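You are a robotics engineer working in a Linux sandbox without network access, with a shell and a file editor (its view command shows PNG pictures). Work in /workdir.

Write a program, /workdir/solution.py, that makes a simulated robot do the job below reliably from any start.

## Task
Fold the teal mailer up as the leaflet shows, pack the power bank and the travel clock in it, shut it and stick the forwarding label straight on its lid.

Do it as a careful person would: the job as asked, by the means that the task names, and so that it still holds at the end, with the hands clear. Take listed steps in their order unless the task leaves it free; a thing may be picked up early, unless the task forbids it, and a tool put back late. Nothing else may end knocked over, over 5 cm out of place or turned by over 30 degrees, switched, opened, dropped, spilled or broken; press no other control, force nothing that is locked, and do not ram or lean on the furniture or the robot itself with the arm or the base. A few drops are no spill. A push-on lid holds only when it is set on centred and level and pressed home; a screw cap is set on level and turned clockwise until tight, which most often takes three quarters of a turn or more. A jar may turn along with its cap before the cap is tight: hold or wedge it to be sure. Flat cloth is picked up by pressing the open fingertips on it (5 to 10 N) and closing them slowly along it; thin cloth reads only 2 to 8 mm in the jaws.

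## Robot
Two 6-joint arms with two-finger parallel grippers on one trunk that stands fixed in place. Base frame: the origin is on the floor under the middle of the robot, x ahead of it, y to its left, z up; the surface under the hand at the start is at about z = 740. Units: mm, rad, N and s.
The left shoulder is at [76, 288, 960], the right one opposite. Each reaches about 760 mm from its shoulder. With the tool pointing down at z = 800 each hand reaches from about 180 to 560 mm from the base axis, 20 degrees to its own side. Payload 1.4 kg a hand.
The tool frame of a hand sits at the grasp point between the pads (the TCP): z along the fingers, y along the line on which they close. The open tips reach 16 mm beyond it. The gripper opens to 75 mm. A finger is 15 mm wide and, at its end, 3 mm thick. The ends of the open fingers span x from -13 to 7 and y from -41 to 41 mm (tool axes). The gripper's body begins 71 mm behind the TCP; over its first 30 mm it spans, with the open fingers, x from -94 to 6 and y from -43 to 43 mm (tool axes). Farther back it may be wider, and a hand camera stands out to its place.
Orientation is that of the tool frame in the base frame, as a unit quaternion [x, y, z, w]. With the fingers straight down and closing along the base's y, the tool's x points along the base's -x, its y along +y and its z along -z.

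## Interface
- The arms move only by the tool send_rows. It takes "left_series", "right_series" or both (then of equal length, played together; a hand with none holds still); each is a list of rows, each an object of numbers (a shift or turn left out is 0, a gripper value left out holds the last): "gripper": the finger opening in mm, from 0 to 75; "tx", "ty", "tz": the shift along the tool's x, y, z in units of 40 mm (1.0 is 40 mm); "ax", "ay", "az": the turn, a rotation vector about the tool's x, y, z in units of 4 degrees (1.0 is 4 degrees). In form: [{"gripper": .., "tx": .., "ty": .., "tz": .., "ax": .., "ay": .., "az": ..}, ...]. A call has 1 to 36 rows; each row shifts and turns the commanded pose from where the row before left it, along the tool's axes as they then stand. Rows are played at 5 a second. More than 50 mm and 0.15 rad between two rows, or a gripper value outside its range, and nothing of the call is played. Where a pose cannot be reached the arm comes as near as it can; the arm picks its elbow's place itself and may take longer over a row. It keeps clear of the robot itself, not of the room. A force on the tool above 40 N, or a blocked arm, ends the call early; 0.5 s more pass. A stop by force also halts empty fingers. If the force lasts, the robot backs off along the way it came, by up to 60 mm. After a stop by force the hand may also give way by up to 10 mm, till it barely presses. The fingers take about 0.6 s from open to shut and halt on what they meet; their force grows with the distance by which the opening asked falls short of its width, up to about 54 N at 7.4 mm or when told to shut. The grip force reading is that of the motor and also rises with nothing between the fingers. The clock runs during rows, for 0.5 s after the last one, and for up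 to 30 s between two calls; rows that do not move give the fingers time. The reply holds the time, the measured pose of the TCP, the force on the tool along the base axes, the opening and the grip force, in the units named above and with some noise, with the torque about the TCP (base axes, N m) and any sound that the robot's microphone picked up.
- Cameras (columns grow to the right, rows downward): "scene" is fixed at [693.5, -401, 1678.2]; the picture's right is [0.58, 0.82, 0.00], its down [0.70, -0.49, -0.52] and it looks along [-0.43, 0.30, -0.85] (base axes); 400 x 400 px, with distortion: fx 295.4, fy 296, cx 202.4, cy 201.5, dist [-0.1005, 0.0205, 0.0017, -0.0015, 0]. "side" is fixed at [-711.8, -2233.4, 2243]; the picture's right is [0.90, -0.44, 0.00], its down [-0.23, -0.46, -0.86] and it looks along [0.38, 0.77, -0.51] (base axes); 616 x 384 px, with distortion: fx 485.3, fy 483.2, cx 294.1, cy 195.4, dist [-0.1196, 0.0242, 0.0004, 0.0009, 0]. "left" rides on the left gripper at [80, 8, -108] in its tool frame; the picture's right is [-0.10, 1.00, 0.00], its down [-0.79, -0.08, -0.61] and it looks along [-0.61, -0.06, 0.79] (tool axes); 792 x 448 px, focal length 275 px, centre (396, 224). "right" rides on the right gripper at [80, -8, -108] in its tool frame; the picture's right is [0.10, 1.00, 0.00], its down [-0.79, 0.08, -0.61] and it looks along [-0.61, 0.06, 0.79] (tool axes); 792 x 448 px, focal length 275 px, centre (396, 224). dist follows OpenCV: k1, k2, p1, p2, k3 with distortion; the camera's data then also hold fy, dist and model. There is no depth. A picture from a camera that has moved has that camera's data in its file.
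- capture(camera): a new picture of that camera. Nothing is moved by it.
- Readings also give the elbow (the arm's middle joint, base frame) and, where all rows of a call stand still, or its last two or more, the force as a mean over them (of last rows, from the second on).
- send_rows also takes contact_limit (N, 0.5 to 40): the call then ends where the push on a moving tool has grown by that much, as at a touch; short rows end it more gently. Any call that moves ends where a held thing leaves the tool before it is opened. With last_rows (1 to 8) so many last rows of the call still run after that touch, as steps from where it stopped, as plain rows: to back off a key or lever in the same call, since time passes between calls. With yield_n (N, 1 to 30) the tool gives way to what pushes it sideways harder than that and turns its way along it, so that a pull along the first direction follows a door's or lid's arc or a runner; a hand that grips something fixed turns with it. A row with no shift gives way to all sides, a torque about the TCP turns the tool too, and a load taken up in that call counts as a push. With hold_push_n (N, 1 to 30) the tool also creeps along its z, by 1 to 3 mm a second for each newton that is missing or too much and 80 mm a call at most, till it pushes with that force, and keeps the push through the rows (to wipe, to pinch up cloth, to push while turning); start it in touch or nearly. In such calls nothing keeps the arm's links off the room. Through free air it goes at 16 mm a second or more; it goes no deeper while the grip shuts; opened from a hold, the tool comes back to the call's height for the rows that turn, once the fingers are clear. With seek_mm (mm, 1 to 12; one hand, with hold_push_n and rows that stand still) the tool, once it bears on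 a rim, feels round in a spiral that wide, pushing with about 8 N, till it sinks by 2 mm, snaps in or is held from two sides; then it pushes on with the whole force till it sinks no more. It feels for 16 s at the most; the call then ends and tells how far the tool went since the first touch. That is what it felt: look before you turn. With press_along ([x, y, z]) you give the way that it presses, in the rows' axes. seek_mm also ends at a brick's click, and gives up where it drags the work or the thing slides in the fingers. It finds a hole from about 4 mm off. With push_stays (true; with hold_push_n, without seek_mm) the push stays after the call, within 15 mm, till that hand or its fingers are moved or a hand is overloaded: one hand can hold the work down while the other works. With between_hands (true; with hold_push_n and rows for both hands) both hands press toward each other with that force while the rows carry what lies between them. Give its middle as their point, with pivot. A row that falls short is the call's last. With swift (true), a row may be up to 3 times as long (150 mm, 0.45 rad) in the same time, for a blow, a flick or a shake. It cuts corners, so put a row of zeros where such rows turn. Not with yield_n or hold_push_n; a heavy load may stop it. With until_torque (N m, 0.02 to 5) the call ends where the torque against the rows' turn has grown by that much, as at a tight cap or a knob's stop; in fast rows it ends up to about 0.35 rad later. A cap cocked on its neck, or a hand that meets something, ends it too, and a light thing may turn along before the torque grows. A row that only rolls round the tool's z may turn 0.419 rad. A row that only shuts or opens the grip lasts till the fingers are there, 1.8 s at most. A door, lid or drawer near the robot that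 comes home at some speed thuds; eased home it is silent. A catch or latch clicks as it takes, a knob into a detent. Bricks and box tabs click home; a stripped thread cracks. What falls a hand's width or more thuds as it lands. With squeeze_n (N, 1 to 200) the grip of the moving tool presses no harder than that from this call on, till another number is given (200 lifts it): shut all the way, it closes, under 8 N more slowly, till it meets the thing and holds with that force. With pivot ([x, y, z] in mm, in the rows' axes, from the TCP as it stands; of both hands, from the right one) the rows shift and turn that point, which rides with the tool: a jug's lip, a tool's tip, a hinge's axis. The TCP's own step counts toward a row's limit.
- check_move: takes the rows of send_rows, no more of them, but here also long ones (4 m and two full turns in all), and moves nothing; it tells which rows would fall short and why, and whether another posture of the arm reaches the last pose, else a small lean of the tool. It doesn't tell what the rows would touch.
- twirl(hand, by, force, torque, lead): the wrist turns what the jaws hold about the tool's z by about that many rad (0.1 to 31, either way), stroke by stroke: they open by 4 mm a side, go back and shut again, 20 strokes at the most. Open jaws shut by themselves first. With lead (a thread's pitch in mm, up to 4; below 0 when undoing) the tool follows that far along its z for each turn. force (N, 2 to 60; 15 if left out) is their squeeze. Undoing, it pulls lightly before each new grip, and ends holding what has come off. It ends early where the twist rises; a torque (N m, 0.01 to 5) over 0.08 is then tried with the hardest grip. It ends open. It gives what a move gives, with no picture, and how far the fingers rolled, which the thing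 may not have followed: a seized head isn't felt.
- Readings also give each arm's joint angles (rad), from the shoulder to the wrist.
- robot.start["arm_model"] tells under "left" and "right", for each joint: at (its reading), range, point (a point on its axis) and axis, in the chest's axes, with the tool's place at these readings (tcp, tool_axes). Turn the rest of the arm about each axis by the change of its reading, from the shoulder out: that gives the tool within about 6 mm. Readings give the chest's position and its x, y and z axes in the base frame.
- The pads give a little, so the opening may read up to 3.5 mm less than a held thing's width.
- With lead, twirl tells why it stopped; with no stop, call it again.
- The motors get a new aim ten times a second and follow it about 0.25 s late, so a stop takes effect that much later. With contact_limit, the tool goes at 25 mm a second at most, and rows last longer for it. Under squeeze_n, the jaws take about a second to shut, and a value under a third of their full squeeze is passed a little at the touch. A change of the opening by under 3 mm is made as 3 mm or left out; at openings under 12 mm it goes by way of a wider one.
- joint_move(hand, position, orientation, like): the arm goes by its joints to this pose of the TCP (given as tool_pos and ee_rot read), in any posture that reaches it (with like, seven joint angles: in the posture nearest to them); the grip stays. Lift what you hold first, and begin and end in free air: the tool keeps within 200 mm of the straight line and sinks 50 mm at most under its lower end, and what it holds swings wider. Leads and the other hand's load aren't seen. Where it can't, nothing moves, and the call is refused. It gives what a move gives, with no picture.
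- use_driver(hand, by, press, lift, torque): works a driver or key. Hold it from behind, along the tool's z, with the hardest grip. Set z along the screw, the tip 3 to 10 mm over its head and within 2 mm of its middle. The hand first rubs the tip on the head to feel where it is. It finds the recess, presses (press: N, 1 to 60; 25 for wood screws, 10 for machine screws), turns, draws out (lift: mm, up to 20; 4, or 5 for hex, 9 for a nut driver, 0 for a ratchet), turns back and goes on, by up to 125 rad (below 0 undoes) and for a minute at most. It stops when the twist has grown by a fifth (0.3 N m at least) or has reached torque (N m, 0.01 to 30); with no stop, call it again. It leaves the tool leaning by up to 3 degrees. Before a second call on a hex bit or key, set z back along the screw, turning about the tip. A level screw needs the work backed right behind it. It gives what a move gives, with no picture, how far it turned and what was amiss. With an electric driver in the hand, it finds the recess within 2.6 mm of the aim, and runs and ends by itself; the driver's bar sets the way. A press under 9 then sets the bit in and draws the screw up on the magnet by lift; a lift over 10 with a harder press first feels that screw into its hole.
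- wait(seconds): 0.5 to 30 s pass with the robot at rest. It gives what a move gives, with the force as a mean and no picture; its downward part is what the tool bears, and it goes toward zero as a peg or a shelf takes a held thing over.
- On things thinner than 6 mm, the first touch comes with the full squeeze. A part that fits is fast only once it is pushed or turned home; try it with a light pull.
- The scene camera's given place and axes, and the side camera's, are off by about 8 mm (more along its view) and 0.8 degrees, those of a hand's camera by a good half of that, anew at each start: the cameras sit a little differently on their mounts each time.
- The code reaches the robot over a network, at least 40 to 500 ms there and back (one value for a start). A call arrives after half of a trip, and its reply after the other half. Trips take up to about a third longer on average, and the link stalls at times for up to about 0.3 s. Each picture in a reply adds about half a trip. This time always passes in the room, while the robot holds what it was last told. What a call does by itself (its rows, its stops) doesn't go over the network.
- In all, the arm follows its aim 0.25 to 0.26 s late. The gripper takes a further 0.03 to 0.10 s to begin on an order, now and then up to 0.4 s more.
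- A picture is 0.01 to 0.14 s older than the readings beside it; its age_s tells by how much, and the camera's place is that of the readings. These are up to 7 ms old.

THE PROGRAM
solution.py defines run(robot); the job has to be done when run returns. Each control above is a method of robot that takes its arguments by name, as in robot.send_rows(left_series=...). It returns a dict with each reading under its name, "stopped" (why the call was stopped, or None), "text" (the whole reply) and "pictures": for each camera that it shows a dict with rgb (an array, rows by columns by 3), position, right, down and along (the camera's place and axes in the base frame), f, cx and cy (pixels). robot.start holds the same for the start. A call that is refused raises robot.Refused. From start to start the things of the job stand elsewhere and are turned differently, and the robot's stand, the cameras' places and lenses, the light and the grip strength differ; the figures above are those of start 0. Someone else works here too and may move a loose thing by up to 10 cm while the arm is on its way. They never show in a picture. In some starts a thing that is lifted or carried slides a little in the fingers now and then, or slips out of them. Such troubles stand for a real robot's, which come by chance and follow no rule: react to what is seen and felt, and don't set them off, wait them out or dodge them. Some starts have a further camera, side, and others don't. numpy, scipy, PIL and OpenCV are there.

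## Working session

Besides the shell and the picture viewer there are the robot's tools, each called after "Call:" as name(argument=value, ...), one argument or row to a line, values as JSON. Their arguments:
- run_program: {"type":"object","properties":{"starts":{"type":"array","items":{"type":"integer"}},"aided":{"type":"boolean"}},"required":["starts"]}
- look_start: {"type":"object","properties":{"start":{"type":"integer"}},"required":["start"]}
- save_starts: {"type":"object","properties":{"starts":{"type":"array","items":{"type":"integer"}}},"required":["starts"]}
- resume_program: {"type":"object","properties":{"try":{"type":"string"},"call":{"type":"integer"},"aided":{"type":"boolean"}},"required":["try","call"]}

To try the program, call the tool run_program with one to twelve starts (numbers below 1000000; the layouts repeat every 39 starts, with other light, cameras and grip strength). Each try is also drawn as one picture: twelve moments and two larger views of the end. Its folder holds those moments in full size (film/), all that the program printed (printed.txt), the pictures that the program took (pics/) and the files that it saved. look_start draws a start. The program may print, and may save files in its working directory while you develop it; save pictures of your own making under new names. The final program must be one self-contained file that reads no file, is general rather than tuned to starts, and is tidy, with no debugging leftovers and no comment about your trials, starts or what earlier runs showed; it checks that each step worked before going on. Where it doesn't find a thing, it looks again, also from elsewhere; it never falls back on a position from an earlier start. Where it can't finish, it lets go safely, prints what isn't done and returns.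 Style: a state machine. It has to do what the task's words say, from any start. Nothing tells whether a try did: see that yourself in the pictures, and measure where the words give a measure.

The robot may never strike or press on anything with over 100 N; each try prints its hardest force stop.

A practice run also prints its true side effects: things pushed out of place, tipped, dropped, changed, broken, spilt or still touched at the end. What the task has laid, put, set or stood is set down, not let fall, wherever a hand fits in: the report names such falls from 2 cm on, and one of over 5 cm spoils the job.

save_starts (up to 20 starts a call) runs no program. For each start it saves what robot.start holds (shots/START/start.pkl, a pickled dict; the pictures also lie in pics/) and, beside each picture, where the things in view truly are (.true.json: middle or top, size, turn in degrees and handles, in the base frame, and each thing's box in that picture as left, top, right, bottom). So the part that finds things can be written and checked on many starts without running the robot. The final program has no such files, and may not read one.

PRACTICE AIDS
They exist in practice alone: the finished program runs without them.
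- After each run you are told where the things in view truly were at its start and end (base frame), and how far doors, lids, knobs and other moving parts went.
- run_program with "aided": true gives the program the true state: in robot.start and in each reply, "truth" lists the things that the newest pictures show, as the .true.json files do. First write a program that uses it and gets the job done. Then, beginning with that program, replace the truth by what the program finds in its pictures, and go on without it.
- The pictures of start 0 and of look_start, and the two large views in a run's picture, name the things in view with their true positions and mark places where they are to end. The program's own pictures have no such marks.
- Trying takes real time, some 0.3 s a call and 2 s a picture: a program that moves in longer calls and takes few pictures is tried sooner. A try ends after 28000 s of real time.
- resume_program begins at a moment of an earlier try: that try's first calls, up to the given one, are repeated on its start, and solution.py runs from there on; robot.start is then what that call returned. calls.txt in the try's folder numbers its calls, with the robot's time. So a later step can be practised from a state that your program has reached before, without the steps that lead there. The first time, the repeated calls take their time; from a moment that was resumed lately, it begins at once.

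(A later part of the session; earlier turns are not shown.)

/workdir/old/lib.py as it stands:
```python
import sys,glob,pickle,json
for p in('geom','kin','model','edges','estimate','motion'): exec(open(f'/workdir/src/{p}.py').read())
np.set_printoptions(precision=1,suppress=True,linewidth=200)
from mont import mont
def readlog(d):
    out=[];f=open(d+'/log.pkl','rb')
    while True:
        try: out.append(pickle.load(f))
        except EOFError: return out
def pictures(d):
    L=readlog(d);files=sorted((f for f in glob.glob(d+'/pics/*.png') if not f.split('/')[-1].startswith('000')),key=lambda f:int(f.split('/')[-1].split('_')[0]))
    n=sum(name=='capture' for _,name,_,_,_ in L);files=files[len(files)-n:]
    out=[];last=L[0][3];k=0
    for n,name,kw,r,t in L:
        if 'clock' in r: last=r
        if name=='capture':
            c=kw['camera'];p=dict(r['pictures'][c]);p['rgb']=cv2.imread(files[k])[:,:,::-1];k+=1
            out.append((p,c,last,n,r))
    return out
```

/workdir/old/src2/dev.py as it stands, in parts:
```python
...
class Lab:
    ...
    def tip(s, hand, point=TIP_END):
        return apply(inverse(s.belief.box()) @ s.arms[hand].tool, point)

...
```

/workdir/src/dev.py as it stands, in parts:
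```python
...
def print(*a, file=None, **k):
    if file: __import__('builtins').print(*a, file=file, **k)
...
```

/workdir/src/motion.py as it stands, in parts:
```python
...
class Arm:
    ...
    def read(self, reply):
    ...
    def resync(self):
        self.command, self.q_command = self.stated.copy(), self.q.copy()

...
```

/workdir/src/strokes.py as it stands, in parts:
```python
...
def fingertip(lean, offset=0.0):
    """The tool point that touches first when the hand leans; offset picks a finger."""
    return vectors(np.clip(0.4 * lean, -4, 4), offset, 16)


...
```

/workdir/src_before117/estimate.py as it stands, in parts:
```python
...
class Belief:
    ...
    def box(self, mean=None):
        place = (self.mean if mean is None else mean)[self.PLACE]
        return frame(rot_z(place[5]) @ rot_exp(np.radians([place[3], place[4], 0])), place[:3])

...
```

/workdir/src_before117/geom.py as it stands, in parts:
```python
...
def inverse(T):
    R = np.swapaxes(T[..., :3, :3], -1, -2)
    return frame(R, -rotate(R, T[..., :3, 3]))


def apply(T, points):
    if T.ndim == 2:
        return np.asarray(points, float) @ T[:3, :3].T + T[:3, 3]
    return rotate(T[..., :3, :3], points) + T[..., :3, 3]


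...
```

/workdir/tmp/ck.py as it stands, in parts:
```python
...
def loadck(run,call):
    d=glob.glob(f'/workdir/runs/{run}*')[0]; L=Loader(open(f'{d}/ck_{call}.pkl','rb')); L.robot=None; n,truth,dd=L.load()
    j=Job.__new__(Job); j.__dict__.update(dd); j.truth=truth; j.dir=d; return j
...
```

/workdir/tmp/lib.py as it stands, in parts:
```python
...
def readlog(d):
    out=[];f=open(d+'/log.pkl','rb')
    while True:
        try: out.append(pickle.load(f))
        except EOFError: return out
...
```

```bash
cd /workdir && for s in 42 47 50 53 57 64 69 72 80 83 88; do echo "## $s"; awk '/== ROLL_SIDES/{f=1} f' runs/118_start$s/dev.txt | grep -E "==|XX|spy|stroke" | awk '/== PACK/{exit} {print}' | head -14 | cut -c1-210; done
```

```text
## 42
361 == ROLL_SIDES cpu 58 clock 872
377  stroke l lean=50 slope=50 twist=0 m=23
385 == ROLL_SIDES cpu 60 clock 924
391  stroke l side=1 lean=30 along=15 m=7
423 XX the tabs did not click home roll_sides:2502 roll:2541
424   spy at trouble [422.0, 2.0, 742.0] -88.0 0 b=83 beL=90 beR=78 f=88 feL=90 feR=90 iL=106 oL=90 tL=74 
424 == RECOVER cpu 63 clock 1006
439 == ROLL_SIDES cpu 66 clock 1039
448  stroke l side=1 lean=30 along=15 m=7
479 == ROLL_SIDES cpu 69 clock 1128
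494  stroke r side=-1 lean=30 along=-15 m=7
525 == ROLL_SIDES cpu 72 clock 1226
## 47
422 == ROLL_SIDES cpu 75 clock 907
436  stroke l lean=50 slope=65 twist=0 m=15
445 == ROLL_SIDES cpu 76 clock 948
450  stroke l side=1 lean=30 along=15 m=7
474 XX the tabs did not click home roll_sides:2502 roll:2541
475   spy at trouble [417.0, 27.0, 742.0] -89.0 0 b=86 beL=90 beR=86 f=90 feL=90 feR=93 iL=106 oL=90 tL=70 
475 == RECOVER cpu 80 clock 1011
490 == ROLL_SIDES cpu 82 clock 1039
502  stroke l side=1 lean=30 along=15 m=7
525 XX the left fingers missed their hold roll_sides:2502 roll:2531 shut_on:2136
526   spy at trouble [431.0, 21.0, 741.0] -92.0 0 b=87 beL=122 beR=86 f=88 feL=119 feR=74 iL=71 oL=63 tL=47 
526 == RECOVER cpu 86 clock 1119
541 == ROLL_SIDES cpu 88 clock 1147
556  stroke l side=1 lean=30 along=15 m=6
## 50
368 == ROLL_SIDES cpu 72 clock 833
381  stroke l lean=50 slope=65 twist=0 m=18
390 == ROLL_SIDES cpu 74 clock 875
396  stroke l side=1 lean=30 along=15 m=5
423 XX the tabs did not click home roll_sides:2502 roll:2541
424   spy at trouble [429.0, -41.0, 742.0] -100.0 0 b=85 beL=83 beR=84 f=88 feL=85 feR=93 iL=64 oL=51 tL=52 
424 == RECOVER cpu 80 clock 945
439 == ROLL_SIDES cpu 82 clock 974
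450  stroke l side=1 lean=30 along=15 m=4
475 XX the left fingers missed their hold roll_sides:2502 roll:2531 shut_on:2136
476   spy at trouble [447.0, -52.0, 741.0] -104.0 0 b=88 beL=130 beR=84 f=86 feL=87 feR=76 iL=56 oL=68 tL=59 
476 == RECOVER cpu 85 clock 1056
477 XX a move ended early: stopped in row 1 (left hand): the force on the tool passed its limit at 40 N (the readings are from after the stop); the commanded pose is now the measured one recover:2809 let_go:280
478   spy at trouble [450.0, -52.0, 741.0] -104.0 0 b=87 beL=104 beR=84 f=86 feL=86 feR=76 iL=58 oL=67 tL=58 
## 53
405 == ROLL_SIDES cpu 68 clock 854
421  stroke l lean=50 slope=50 twist=0 m=22
430 == ROLL_SIDES cpu 70 clock 899
436  stroke l side=1 lean=30 along=0 m=11
462 XX the tabs did not click home roll_sides:2502 roll:2541
463   spy at trouble [429.0, -42.0, 741.0] -89.0 0 b=86 beL=90 beR=87 f=88 feL=90 feR=91 iL=101 oL=90 tL=78 
463 == RECOVER cpu 73 clock 962
478 == ROLL_SIDES cpu 74 clock 991
491  stroke l side=1 lean=30 along=0 m=10
520 == ROLL_SIDES cpu 76 clock 1069
536  stroke r side=-1 lean=30 along=0 m=11
561 XX the right fingers missed their hold roll_sides:2502 roll:2531 shut_on:2136
562   spy at trouble [431.0, -40.0, 741.0] -88.0 0 beR=90 f=89 feR=90 iR=85 oR=90 tR=81 
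562 == RECOVER cpu 81 clock 1144
## 57
358 == ROLL_SIDES cpu 69 clock 807
370  stroke l lean=60 slope=50 twist=210 m=13
379 == ROLL_SIDES cpu 71 clock 852
396  stroke l side=1 lean=30 along=0 m=5
416 XX the left fingers missed their hold roll_sides:2502 roll:2531 shut_on:2136
417   spy at trouble [424.0, -75.0, 741.0] -99.0 0 b=86 beL=90 beR=80 f=89 feL=90 feR=91 iL=95 oL=90 tL=75 
417 == RECOVER cpu 82 clock 935
432 == ROLL_SIDES cpu 84 clock 965
441  stroke l side=1 lean=30 along=15 m=5
466 XX the left fingers missed their hold roll_sides:2502 roll:2531 shut_on:2136
467   spy at trouble [434.0, -85.0, 741.0] -103.0 0 beL=128 beR=80 f=88 feL=90 feR=91 iL=58 oL=66 tL=58 
467 == RECOVER cpu 87 clock 1043
482 == ROLL_SIDES cpu 88 clock 1072
495  stroke l side=1 lean=30 along=0 m=6
## 64
392 == ROLL_SIDES cpu 77 clock 867
407  stroke l lean=60 slope=65 twist=270 m=15
416 == ROLL_SIDES cpu 79 clock 915
433  stroke l side=1 lean=20 along=15 m=0
461 XX the tabs did not click home roll_sides:2502 roll:2541
462   spy at trouble [440.0, -9.0, 742.0] -89.0 0 b=86 beL=90 beR=82 f=89 feL=90 feR=91 iL=109 oL=90 tL=69 
462 == RECOVER cpu 88 clock 1005
477 == ROLL_SIDES cpu 90 clock 1034
484  stroke l side=1 lean=20 along=15 m=-0
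509 XX the left fingers missed their hold roll_sides:2502 roll:2531 shut_on:2136
510   spy at trouble [441.0, -8.0, 741.0] -90.0 0 b=88 beL=127 beR=82 f=90 feL=105 feR=91 iL=81 oL=64 tL=37 
510 == RECOVER cpu 128 clock 1136
525 == ROLL_SIDES cpu 130 clock 1166
535  stroke l side=1 lean=20 along=15 m=-1
## 69
336 == ROLL_SIDES cpu 61 clock 695
351  stroke l lean=60 slope=50 twist=210 m=13
359 == ROLL_SIDES cpu 63 clock 739
365  stroke l side=1 lean=30 along=15 m=7
393 XX the tabs did not click home roll_sides:2502 roll:2541
394   spy at trouble [423.0, -52.0, 742.0] -90.0 0 b=87 beL=90 beR=79 f=89 feL=90 feR=90 iL=101 oL=90 tL=78 
394 == RECOVER cpu 67 clock 808
409 == ROLL_SIDES cpu 69 clock 836
421  stroke l side=1 lean=30 along=15 m=6
449 == ROLL_SIDES cpu 74 clock 914
467  stroke r side=-1 lean=30 along=-15 m=5
491 XX the right fingers missed their hold roll_sides:2502 roll:2531 shut_on:2136
492   spy at trouble [453.0, 23.0, 741.0] -89.0 0 beR=90 f=89 feR=90 iR=92 oR=90 tR=77 
492 == RECOVER cpu 80 clock 992
## 72
338 == ROLL_SIDES cpu 67 clock 734
353  stroke l lean=50 slope=65 twist=210 m=20
362 == ROLL_SIDES cpu 69 clock 779
363  stroke l lean=60 slope=50 twist=210 m=11
365 XX no camera can get a view roll_sides:2500 nudge:2507 approach:2125 look:2060 <genexpr>:2060 gaze:2017 view:2009
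366   spy at trouble [427.0, -20.0, 742.0] -75.0 0 b=89 beL=82 beR=83 f=89 feL=89 feR=88 
366 == RECOVER cpu 70 clock 784
370 XX a move fell short recover:2809 let_go:2801 back_off:2787 grip:1149 play:1124
371   spy at trouble [427.0, -20.0, 741.0] -75.0 0 b=88 beL=82 beR=83 f=89 feL=89 feR=88 
371 == RECOVER cpu 70 clock 791
385 == ROLL_SIDES cpu 72 clock 819
399  stroke l side=1 lean=30 along=15 m=5
424 XX the tabs did not click home roll_sides:2502 roll:2541
425   spy at trouble [429.0, -51.0, 742.0] -90.0 0 b=86 beL=83 beR=83 f=89 feL=89 feR=88 iL=62 oL=52 tL=54 
## 80
412 == ROLL_SIDES cpu 71 clock 878
426  stroke l lean=50 slope=65 twist=0 m=17
435 == ROLL_SIDES cpu 72 clock 922
440  stroke l side=1 lean=30 along=15 m=7
467 == ROLL_SIDES cpu 77 clock 986
480  stroke r side=-1 lean=30 along=-15 m=6
500 XX the right fingers missed their hold roll_sides:2502 roll:2531 shut_on:2136
501   spy at trouble [419.0, 11.0, 741.0] -91.0 0 beR=90 f=89 feR=90 iR=108 oR=90 tR=69 
501 == RECOVER cpu 81 clock 1053
516 == ROLL_SIDES cpu 82 clock 1083
529  stroke r side=-1 lean=30 along=0 m=9
555 == ROLL_SIDES cpu 86 clock 1162
## 83
398 == ROLL_SIDES cpu 98 clock 922
413  stroke l lean=50 slope=65 twist=0 m=14
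421 == ROLL_SIDES cpu 100 clock 967
424  stroke l side=1 lean=30 along=15 m=6
449 == ROLL_SIDES cpu 104 clock 1027
465  stroke r side=-1 lean=30 along=-15 m=-0
489 XX a move ended early: stopped in row 1 (right hand): the force on the tool passed its limit at 40 N (the readings are from after the stop); the commanded pose is now the measured one roll_sides:2502 roll:2
490   spy at trouble [431.0, -33.0, 741.0] -84.0 0 beR=90 f=88 feR=91 oR=90 tR=22 wR=144 
490 == RECOVER cpu 108 clock 1125
505 == ROLL_SIDES cpu 111 clock 1155
505 XX there is no place with room for the next fold roll_sides:2502 stage:2320 site:2303 station:1418
506   spy at trouble [443.0, 41.0, 741.0] -103.0 0 f=88 oR=51 tR=12 wR=88 
506 == RECOVER cpu 135 clock 1155
517 == ROLL_SIDES cpu 137 clock 1203
## 88
345 == ROLL_SIDES cpu 75 clock 918
357  stroke l lean=60 slope=50 twist=240 m=15
366 == ROLL_SIDES cpu 76 clock 971
381  stroke r skew=0 facing=1 lean=25 tilt=0 along=0 m=19
399  stroke l side=1 lean=30 along=15 m=0
431 == ROLL_SIDES cpu 89 clock 1122
451  stroke r side=-1 lean=30 along=-15 m=7
482 == ROLL_SIDES cpu 91 clock 1231
```

```bash
cd /workdir && cat tmp/ck.py tmp/lib.py | head -60; sed -n 1,146p src/kin.py | grep -n "def \|class " ; cat build.sh
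```

```text
from lib import *
_d=os.getcwd(); os.chdir('/workdir/tmp'); exec(compile(open('/workdir/src/dev.py').read(),'dev.py','exec')); os.chdir(_d)
def loadck(run,call):
    d=glob.glob(f'/workdir/runs/{run}*')[0]; L=Loader(open(f'{d}/ck_{call}.pkl','rb')); L.robot=None; n,truth,dd=L.load()
    j=Job.__new__(Job); j.__dict__.update(dd); j.truth=truth; j.dir=d; return j
def shots_of(j,d=None,first=0,last=9999):
    out={}
    for p,c,r,n,rr in pictures(d or j.dir):
        if c in HANDS and first<=n<=last:
            for a in j.arms.values(): a.read(r); a.resync()
            s=Shot(j.arms[c],j.arms[c].q,[a.balls[0] for a in j.arms.values()],cv2.GaussianBlur(np.ascontiguousarray(p['rgb']),(0,0),.7)); s.truth={t['name']:t for t in rr.get('truth',[])}; out[n]=s
    return out
from builtins import print
import sys,glob,pickle,json,os
PARTS=open('/workdir/PARTS').read().split()
for p in PARTS: exec(compile(open(f'/workdir/src/{p}.py').read(),p+'.py','exec'))
np.set_printoptions(precision=1,suppress=True,linewidth=200)
from mont import mont
def readlog(d):
    out=[];f=open(d+'/log.pkl','rb')
    while True:
        try: out.append(pickle.load(f))
        except EOFError: return out
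def pictures(d):
    L=readlog(d);files=sorted((f for f in glob.glob(d+'/pics/*.png') if not f.split('/')[-1].startswith('000')),key=lambda f:int(f.split('/')[-1].split('_')[0]))
    n=sum(name=='capture' for _,name,_,_,_ in L);files=files[len(files)-n:]
    out=[];last=L[0][3];k=0
    for n,name,kw,r,t in L:
        if 'clock' in r: last=r
        if name=='capture':
            c=kw['camera'];p=dict(r['pictures'][c]);p['rgb']=cv2.imread(files[k])[:,:,::-1];k+=1
            out.append((p,c,last,n,r))
    return out
10:class Chain:
14:    def __init__(self, model, chest, side):
23:    def forward(self, q):
34:    def guess(self, goal):
54:    def refine(self, goal, q):
65:def camera_mount(side):
71:class ArmModel:
86:    def __init__(self, chain):
91:    def load(self, q):
99:    def friction(self, q):
103:    def base(self, terms):
106:    def bend(self, terms, load, lean):
109:    def links(self, q, lean=0.0):
115:    def true_mount(self, terms):
118:    def camera(self, terms, q, load, lean):
125:        def turns(about, through):
131:    def solve(self, goal, exact=True):
140:    def spare(self, q):
143:    def strain(self, q, force, point):
#!/bin/bash
# usage: build.sh        dev build (PARTS + dev + exp.py);  build.sh final: PARTS only
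cd /workdir; for p in $(cat PARTS); do cat src/$p.py; done > solution.py
[ "$1" = final ] || cat src/dev.py exp.py >> solution.py
python3 -c "import ast;ast.parse(open('/workdir/solution.py').read())"
```

```bash
cd /workdir/tmp && cat > r2.py <<'E'
from ck import *
import re
for s,c in ((42,385),(42,479),(47,445),(50,390),(53,430),(53,520),(57,379),(64,416),(69,359),(69,449),(72,385),(80,435),(80,467),(83,421),(88,366),(88,431)):
    d=f'/workdir/runs/118_start{s}'
    cks=sorted(int(re.findall(r'ck_(\d+)',f)[0]) for f in glob.glob(d+'/ck_*.pkl')); nxt=min(k for k in cks if k>c)
    j=loadck(f'118_start{s}',nxt); L=readlog(d); box=j.belief.box()
    out=[]
    for n,name,kw,r,t in L[c:nxt+1]:
        if name=='send_rows' and 'squeeze_n' in kw and kw['squeeze_n'] in (20,30,7):
            h='right' if 'right_series' in kw else 'left'; a=j.arms[h]; a.read(r); a.resync(); T=inverse(box)@a.tool; sg=1 if h=='right' else -1
            y=T[:3,1]*np.sign(T[0,1])*sg; tip=apply(T,fingertip(30))
            out.append(f"[{kw['squeeze_n']}] w{a.width:.1f} g{r[h+'_gripper_force']:.0f} sl{90+np.degrees(np.arcsin(y[2])):.0f} tw{np.degrees(np.arctan2(y[1],abs(y[0]))):.0f} x{sg*tip[0]:.0f} z{tip[2]:.0f}")
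        if 'click' in r.get('text',''): out.append('CLICK')
    print(s,c,' '.join(out))
E
python3 r2.py
```

```text
42 385 [20] w19.2 g12 sl90 tw0 x81 z20 [30] w8.7 g26 sl90 tw0 x86 z19 [7] w11.6 g6 sl90 tw0 x85 z36
42 479 [20] w23.6 g16 sl90 tw0 x81 z18 [30] w20.1 g25 sl90 tw-0 x82 z18 [7] w9.1 g19 sl90 tw-0 x85 z34 CLICK
47 445 [20] w21.1 g16 sl89 tw0 x81 z18 [30] w14.6 g17 sl89 tw-0 x83 z18 [7] w13.0 g6 sl90 tw-0 x83 z36
50 390 [20] w19.4 g14 sl88 tw0 x79 z17 [30] w8.6 g36 sl89 tw0 x83 z17 [7] w8.6 g30 sl89 tw1 x80 z31
53 430 [20] w21.1 g16 sl89 tw0 x78 z18 [30] w8.7 g29 sl90 tw0 x84 z20 [7] w8.7 g25 sl90 tw0 x82 z34
53 520 [20] w20.9 g16 sl89 tw0 x79 z20 [30] w19.2 g26 sl89 tw0 x79 z20
57 379 [20] w21.7 g17 sl89 tw0 x79 z18 [30] w18.0 g26 sl89 tw0 x80 z19
64 416 [20] w20.7 g16 sl88 tw0 x76 z18 [30] w8.7 g31 sl89 tw0 x81 z19 [7] w8.7 g26 sl89 tw1 x78 z32
69 359 [20] w21.3 g16 sl89 tw-0 x81 z19 [30] w16.6 g25 sl89 tw-0 x83 z19 [7] w9.0 g26 sl90 tw-0 x86 z33
69 449 [20] w21.8 g18 sl89 tw-0 x79 z21 [30] w19.0 g26 sl89 tw-0 x80 z22
72 385 [20] w21.4 g14 sl89 tw-0 x81 z19 [30] w8.8 g31 sl90 tw-0 x87 z20 [7] w8.8 g27 sl90 tw0 x86 z36
80 435 [20] w20.7 g15 sl89 tw-1 x81 z18 [30] w8.7 g34 sl90 tw-1 x87 z18 [7] w9.0 g28 sl90 tw-1 x86 z34 CLICK
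80 467 [20] w22.8 g14 sl89 tw0 x80 z17 [30] w19.5 g28 sl89 tw0 x81 z17
83 421 [20] w20.6 g16 sl89 tw-0 x81 z20 [30] w9.0 g28 sl90 tw-0 x87 z20 [7] w9.0 g31 sl90 tw-0 x85 z35 CLICK
88 366 [20] w22.4 g16 sl88 tw-0 x79 z17 [30] w12.9 g20 sl89 tw-0 x83 z18 CLICK [7] w9.0 g25 sl88 tw-0 x83 z31
88 431 [20] w22.1 g16 sl89 tw-0 x81 z18 [30] w8.7 g33 sl90 tw-0 x86 z19 CLICK [7] w9.0 g28 sl89 tw-0 x84 z34
```

```bash
cd /workdir && cat src/plan.py
```

```text
# ---------------------------------------------------------------- choosing strokes, places and routes

class Leg:
    """Part of a stroke: tool poses in the box frame, with the opening, push and mailer's shape at each.

    The mailer may be raised off the table for it, and the hand may be alone, the other having let go.
    """

    def __init__(self, poses, opening, shape, point=TIP_END, touches=(), press=0.0, way=-UP):
        self.poses, self.point = poses, np.reshape(point, (-1, 3))[0]
        count = poses.shape[:-2]
        self.openings, self.shape = np.broadcast_to(opening, count), shape
        self.touches = np.isin(BLANK.names, touches)
        self.forces = np.broadcast_to(press, count)[..., None] * way
        self.raised, self.alone = 0.0, False


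class Family:
    """A kind of stroke: a function that gives its cost and named legs, and the values to try for its arguments."""

    def __init__(self, build, **values):
        self.build, self.names = build, list(values)
        self.rows = np.array(list(itertools.product(*values.values())), float)

    def outline(self, shape):
        """The cost of each member, and the first and last poses of its legs."""
        cost, legs = self.build(shape, **{name: self.rows[:, [i]] for i, name in enumerate(self.names)})
        poses = [np.broadcast_to(leg.poses[..., [0, -1], :, :], (len(self.rows), 2, 4, 4)) for leg in legs.values()]
        return np.broadcast_to(cost, (len(self.rows), 1))[:, 0], np.concatenate(poses, 1)


class Stroke:
    """One member of a family, for one hand."""

    def __init__(self, family, row, hand, shape):
        self.family, self.row, self.hand = family, row, hand
        self.values = dict(zip(family.names, family.rows[row, :, None]))
        self.margin, self.balls = 0.0, None
        self.reshape(shape)

    def reshape(self, shape):
        cost, self.legs = self.family.build(shape, **self.values)
        self.cost = float(np.sum(cost))

    def shift(self, motion):
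        for leg in self.legs.values():
            leg.poses = motion @ leg.poses

    def kept(self, *names):
        """Some of its values, for a stroke that goes on with the same grip."""
        return {name: self.values[name] for name in names}

    @property
    def key(self):
        return self.family, self.row, self.hand

    def same(self, other):
        return other is not None and self.key == other.key

    @property
    def shapes(self):
        return np.concatenate([np.broadcast_to(leg.shape, (len(leg.poses), BLANK.count)) for leg in self.legs.values()])

    @property
    def shared(self):
        """The poses at which the other hand is still there."""
        return np.concatenate([[not leg.alone] * len(leg.poses) for leg in self.legs.values()])

    def gap_to(self, balls):
        return min(map(np.min, map(Bulk.between, balls, self.balls[:, self.shared])))

    @property
    def score(self):
        return worth_of(self.margin) - self.cost


def worth_of(margin):
    """What some room is worth: nothing more once it is ample, and a tight fit is a last resort."""
    return np.minimum(margin, Planner.AMPLE) + 3 * np.minimum(margin, 0)


def rim_at(places, shapes):
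    """Points along the mailer's edges in all of some shapes, for each of some places."""
    rim = apply(BLANK.frames(shapes)[..., BLANK.owner[::4], :, :], BLANK.edge[::4]).reshape(-1, 3)
    boxes = box_at(places)
    return rim @ np.swapaxes(boxes[..., :3, :3], -1, -2) + boxes[..., None, :3, 3]


def thread(ends, nodes, gaps, length, berth):
    """Corners of the shortest way between two ends, by way of some nodes, that keeps a berth where the ends allow."""
    end_gaps = gaps(ends)

    def clear(points):
        allowed = np.min([gap + 0.2 * length(points, end) for gap, end in zip(end_gaps, ends)], 0)
        return gaps(points) > np.minimum(berth, allowed) - 3
    if clear(np.linspace(*ends, int(length(*ends) / 14) + 3)).all():
        return ends
    nodes = np.r_[ends, nodes[clear(nodes)]]
    costs, checked = length(nodes[:, None], nodes) + 40, set()
    for _ in range(400):
        before = csgraph.dijkstra(csr_matrix(costs), indices=1, return_predecessors=True)[1]
        if before[0] < 0:
            break
        way = [0]
        while way[-1] != 1:
            way.append(before[way[-1]])
        for a, b in zip(way, way[1:]):
            if (a, b) not in checked and not clear(np.linspace(nodes[a], nodes[b], int(costs[a, b] / 14))).all():
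                costs[a, b] = costs[b, a] = 0
                break
            checked.add((a, b))
        else:
            return nodes[way]
    return None


class Planner:
    """Knows what is in the way, and finds strokes, places and routes that keep clear of it."""
    AMPLE, TIGHT, BERTH, APART = 14.0, -3.0, 28.0, 14.0
    SHIFTS = np.array(list(itertools.product(range(-90, 61, 30), range(-175, 141, 35), range(-36, 37, 12))), float)

    def __init__(self, arms, belief):
        self.arms, self.belief = arms, belief
        self.blocks, self.ignored, self.ground, self.failures = {}, set(), None, Counter()
        self.random = np.random.default_rng(0)

    @contextmanager
    def ignoring(self, names):
        before, self.ignored = self.ignored, self.ignored | set(names)
        try:
            yield
        finally:
            self.ignored = before

    def thing_gaps(self, points):
        gaps = self.ground.gaps(points) if self.ground else np.full(points.shape[:-1], np.inf)
        return np.min([gaps] + [block.gaps(points) for name, block in self.blocks.items() if name not in self.ignored], 0)

    def free_gaps(self, balls, panels):
        """The least gap from an arm's balls to the table, the mailer and other things."""
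        gaps = np.min([balls[..., 2] - TABLE_Z, BLANK.gaps(panels, balls).min(-2), self.thing_gaps(balls)], 0)
        return (gaps - Bulk.RADII).min(-1)

    def work_gaps(self, balls, card=np.inf):
        """Like free gaps, ball by ball, for a hand at work: the fingers' places are known best and need least room."""
        near = np.minimum(card, self.thing_gaps(balls) - Bulk.RADII)
        return np.minimum((near + 2) * Bulk.CARE, balls[..., 2] - TABLE_Z - Bulk.RADII + Bulk.AT_WORK)

    @staticmethod
    def body_gap(commanded):
        """The room left before the robot would refuse a command as too near its own stand."""
        return (STAND.gaps(commanded) - Bulk.RADII)[..., :Bulk.LOWER].min(-1) - 20

    def clearance(self, places, shapes):
        """The room that the mailer has at each of some places, in any of some shapes."""
        points = rim_at(places, shapes)
        gaps = np.minimum(self.thing_gaps(points), np.maximum(points[..., 0] - 110, 0) + STAND.gaps(points) / 4)
        return np.minimum(gaps.min(-1), self.ground.support(places) - 45)

    def rate(self, stroke, box):
        """The least room that a stroke has, to things (mm) or to the joints' limits (degrees)."""
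        arm, margins, swept = self.arms[stroke.hand], [], []
        for leg in stroke.legs.values():
            base, forces = frame(None, leg.raised * UP) @ box, rotate(box[:3, :3], leg.forces)
            q, spare = arm.model.solve(base @ leg.poses, exact=False)
            urged = q + arm.model.strain(q, forces, leg.point)
            balls, commanded = (Bulk.centres(links, leg.openings) for links in (arm.model.links(q), arm.chain.forward(urged)))
            card = BLANK.gaps(base @ BLANK.frames(leg.shape), balls) - Bulk.RADII
            card[:, leg.touches, :Bulk.FINGERS] = np.inf
            margins += [spare.min(), arm.model.spare(urged).min() + 4, self.work_gaps(balls, card.min(1)).min(),
                        self.body_gap(commanded).min(), 50 - np.degrees(np.abs(np.diff(q, axis=0)).max(initial=0)),
                        self.ground.support(balls[forces[:, 2] < -6, :Bulk.FINGERS:Bulk.FINGERS // 2]).min(initial=99)]
            swept.append([balls, commanded])
        stroke.margin, stroke.balls = min(margins), np.concatenate(swept, 1)
        stroke.cost += 3 * self.failures[stroke.key]
        return stroke

    def strokes(self, families, box, shape, hands=HANDS, count=1, limit=80):
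        """The best strokes of some families, the best first."""
        promising = []
        for family in families:
            cost, poses = family.outline(shape)
            for hand in hands:
                spare = self.arms[hand].model.solve(box @ poses, exact=False)[1].min(1)
                bound = np.minimum(spare, self.AMPLE) - cost
                promising += [(bound[row], family, row, hand) for row in np.flatnonzero(spare > 0)]
        promising.sort(key=lambda entry: -entry[0])
        found = []
        for bound, family, row, hand in promising[:limit]:
            if len(found) >= count and found[count - 1].score >= bound:
                break
            stroke = self.rate(Stroke(family, row, hand, shape), box)
            if stroke.margin > self.TIGHT:
                found = sorted(found + [stroke], key=lambda s: -s.score)
        return found[:count]

    def best(self, families, hand, planned=None):
        """The best stroke for a hand, where the mailer and the other hand are now."""
        box, shape = self.belief.box(), self.belief.shape
        found = self.strokes(families, box, shape, [hand], count=24, limit=150)
        if planned:
            found.append(self.rate(Stroke(*planned.key, shape), box))
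        for stroke in found:
            stroke.margin = min(stroke.margin, stroke.gap_to(self.arms[OTHER[hand]].balls) - self.APART / 2)
        return max((stroke for stroke in found if stroke.margin > self.TIGHT), key=lambda stroke: stroke.score, default=None)

    def pair(self, works, holds, box, shape, hand, kept=None):
        """The best stroke for a hand, with a hold for the other if any are named. Gives score, margin, stroke and hold."""
        best = -np.inf, 0, None, None
        workers = self.strokes(works, box, shape, [hand], count=6 if holds else 1)
        if not workers or not holds:
            return (workers[0].score, workers[0].margin, workers[0], None) if workers else best
        panels = box @ BLANK.frames(workers[0].shapes[workers[0].shared])
        for hold in self.strokes(holds, box, shape, [OTHER[hand]], count=30):
            pressed = hold.balls[:, -1]
            card = (BLANK.gaps(panels, pressed[0]) - Bulk.RADII + 2) * Bulk.CARE
            card[:, hold.legs['press'].touches, :Bulk.FINGERS] = np.inf
            for work in workers:
                margin = min(work.margin, hold.margin, card.min())
                cost = work.cost + hold.cost - 3 * hold.same(kept)
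                if worth_of(margin) - cost > best[0]:
                    margin = min(margin, work.gap_to(pressed) - self.APART)
                    if margin > self.TIGHT and worth_of(margin) - cost > best[0]:
                        best = worth_of(margin) - cost, margin, work, hold
        return best

    def station(self, fold, kept=None):
        """A place for the mailer, at or near one of a fold's stations, with a stroke and a hold for it."""
        here, shape, options = self.belief.place, self.belief.shape, []
        for hand, *nominal in fold.stations:
            shifts = np.r_[[[*(here[:2] - nominal[:2]), wrap(here[2] - nominal[2])]], self.SHIFTS]
            costs = np.linalg.norm(shifts / (30, 40, 10), axis=1) + (abs(shifts[0, 2]) / 60 + 1.5) * (np.arange(len(shifts)) > 0)
            roomy = self.clearance(nominal + shifts, shape) > 12
            options += [(cost, hand, place) for cost, place in zip(costs[roomy], (nominal + shifts)[roomy]) if cost < 8]
        best, tried = (-np.inf, 0), 0
        for cost, hand, place in sorted(options, key=lambda option: option[0])[:150]:
            score, margin, work, hold = self.pair(fold.works, fold.holds, box_at(place), shape, hand, kept)
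            if work and score - cost > best[0] and self.clearance(place, work.shapes) > 8:
                best = score - cost, margin, place, work, hold
            tried += best[1] > 0
            if best[1] >= fold.ample - 0.5 * tried and tried > 0:
                break
        if best[0] == -np.inf:
            raise Setback('there is no place with room for the next fold')
        return best[2:]

    def passage(self, goal):
        """Places by way of which the mailer can slide to a goal."""
        start, shape = self.belief.place, self.belief.shape
        short = wrap(goal[2] - start[2])

        def length(a, b):
            return np.linalg.norm((a - b) * (1, 1, 3.5), axis=-1)
        for twist in (short, short - 360 * np.sign(short)):
            ends = np.array([start, (*goal[:2], start[2] + twist)])
            nodes = self.random.uniform((320, -170, ends[:, 2].min() - 10), (490, 170, ends[:, 2].max() + 10), (250, 3))
            corners = thread(ends, nodes, lambda places: self.clearance(places, shape), length, 15)
            if corners is not None:
                return np.concatenate([np.linspace(a, b, int(length(a, b) / 20) + 2)[1:] for a, b in zip(corners, corners[1:])])
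        raise Setback('the mailer has no free way')

    def reach(self, hold, places):
        """Along how many of some places a hold can take the mailer, with what margin, and the arm's balls on the way."""
        model, leg = self.arms[hold.hand].model, hold.legs['press']
        q, spare = model.solve(box_at(places) @ leg.poses[-1], exact=False)
        balls = Bulk.centres(model.links(q), leg.openings[-1])
        margins = np.min([spare, self.work_gaps(balls).min(-1), self.body_gap(balls) + 2 * leg.forces[-1, 2]], 0)
        count = np.argmax(np.r_[margins < 2, True])
        return count, margins[:count].min(initial=min(hold.margin, self.AMPLE)), balls

    def handle(self, families, places, wanted):
        """The hold that takes the mailer farthest along some places, and how many of them; wanted ones come first."""
        best = -np.inf, None, 0
        for hold in self.strokes(families, self.belief.box(), self.belief.shape, count=60, limit=200):
            count, margin, _ = self.reach(hold, places)
            if count >= min(3, len(places)):
                score = 2 * count + 30 * (count == len(places)) + margin - hold.cost + 12 * sum(map(hold.same, wanted))
                best = max(best, (score, hold, count), key=lambda entry: entry[0])
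        if best[1] is None:
            raise Setback('no hand can shift the mailer')
        return best[1:]

    def draggers(self, families, places, most=95.0):
        """Two fingertip holds, well apart, that take the flat mailer farthest along some places, and how many of them."""
        box, options = self.belief.box(), {hand: [] for hand in HANDS}
        for family, hand in itertools.product(families, HANDS):
            for hold in self.strokes([family], box, self.belief.shape, [hand], count=4, limit=8):
                leg = hold.legs['press']
                track = apply(np.r_[[box], box_at(places)], apply(leg.poses[-1], leg.point))
                way = np.cumsum(np.linalg.norm(np.diff(track, axis=0), axis=1))
                count, margin, balls = self.reach(hold, places[(way < most) & (self.ground.support(track[1:]) > 15)])
                options[hand].append((count, margin - hold.cost, track[0], balls, hold))
        pairs = [(3 * min(a[0], b[0]) + min(a[1], b[1]) + 0.1 * min(np.linalg.norm(a[2] - b[2]), 260), a, b)
                 for a, b in itertools.product(*options.values()) if min(a[0], b[0]) and np.linalg.norm(a[2] - b[2]) > 170]
        for _, a, b in sorted(pairs, key=lambda pair: -pair[0])[:150]:
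            count = min(a[0], b[0])
            if a[4].gap_to(b[4].balls[:, -1]) > 30 and min(Bulk.between(a[3][i], b[3][i]).min() for i in (count // 2, count - 1)) > 30:
                return (a[4], b[4]), count
        raise Setback('the hands cannot drag the mailer')

    def route(self, hand, goal, opening, load=None):
        """Joint angles by way of which the hand gets to a frame, clear of everything; load is points of what it holds."""
        arm, others = self.arms[hand], self.arms[OTHER[hand]].balls
        panels = self.belief.box() @ BLANK.frames(self.belief.shape)

        def gaps(q):
            links = arm.model.links(q)
            balls, commanded = Bulk.centres(links, opening), Bulk.centres(arm.chain.forward(q), opening)
            arms = np.minimum(Bulk.between(balls, others[0]), Bulk.between(commanded, others[1])).min(-1)
            least = [self.free_gaps(balls, panels), arms, self.body_gap(commanded) + 14]
            if load is not None:
                points = apply(links[0][:, None], load)
                least += [BLANK.gaps(panels, points).min((1, 2)), self.thing_gaps(points).min(1), points[..., 2].min(1) - TABLE_Z]
            return np.min(least, 0)

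        def length(a, b):
            return np.linalg.norm((a - b) * (400, 400, 330, 230, 180, 110), axis=-1)
        ends = np.array([arm.q, arm.joint_path(goal)])
        backed = [frame(None, up * UP) @ T @ frame(None, -back * UP) for T in (arm.tool, goal)
                  for back, up in ((40, 0), (90, 0), (0, 40), (0, 90), (60, 60), (30, 150))]
        backed, spare = arm.model.solve(np.array(backed), exact=False)
        for spread in (1, 1.6):
            about = ends[0] + self.random.uniform(-0.2, 1.2, (90, 1)) * (ends[1] - ends[0])
            about += spread * self.random.normal((0, -0.25, 0, -0.1, 0, 0), (0.3, 0.3, 0.25, 0.4, 0.3, 0.4), (90, 6))
            nodes = np.r_[backed[spare > 0], np.clip(about, *(arm.chain.limits + (0.15, -0.15)).T)]
            corners = thread(ends, nodes, gaps, length, self.BERTH / spread)
            if corners is not None:
                return self.paced(corners, length)
        raise Setback(f'the {hand} hand has no free way')

    @staticmethod
    def paced(corners, length):
        """Rows along straight lines of joint angles, slow at the corners."""
        rows = []
        for a, b in zip(corners, corners[1:]):
            t = np.linspace(0, 1, int(length(a, b) / 32) + 3)[1:, None]
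            rows.append(a + (b - a) * (t - 0.7 * np.sin(2 * np.pi * t) / (2 * np.pi)))
        return np.concatenate(rows)

    def views(self, hand, target, steepness=(30, 85), distance=(160, 290), count=24):
        """Some tool frames from which a hand's camera has a target in its clear half, each with its planned shot."""
        arm, other, draw = self.arms[hand], self.arms[OTHER[hand]].balls[0], self.random.uniform
        ahead = rotate(rot_z(draw(0, 360, 700)) @ rot_y(draw(*steepness, 700)), X)
        axes = pointing(ahead, self.random.normal(size=(700, 3))) @ rot_x(draw(-24, -8, 700)) @ rot_y(draw(-25, 25, 700))
        tools = frame(axes, target - draw(*distance, (700, 1)) * ahead) @ inverse(arm.model.mount)
        q, spare = arm.model.solve(tools, exact=False)
        tools, q = tools[spare > 8][:5 * count], q[spare > 8][:5 * count]
        balls = Bulk.centres(arm.model.links(q), WIDE)
        gaps = [self.free_gaps(balls, self.belief.box() @ BLANK.frames(self.belief.shape)),
                Bulk.between(balls, other).min(-1) - 15, self.body_gap(balls)]
        return [(tools[i], Shot(arm, q[i], [balls[i], other])) for i in np.flatnonzero(np.min(gaps, 0) > 25)[:count]]
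```

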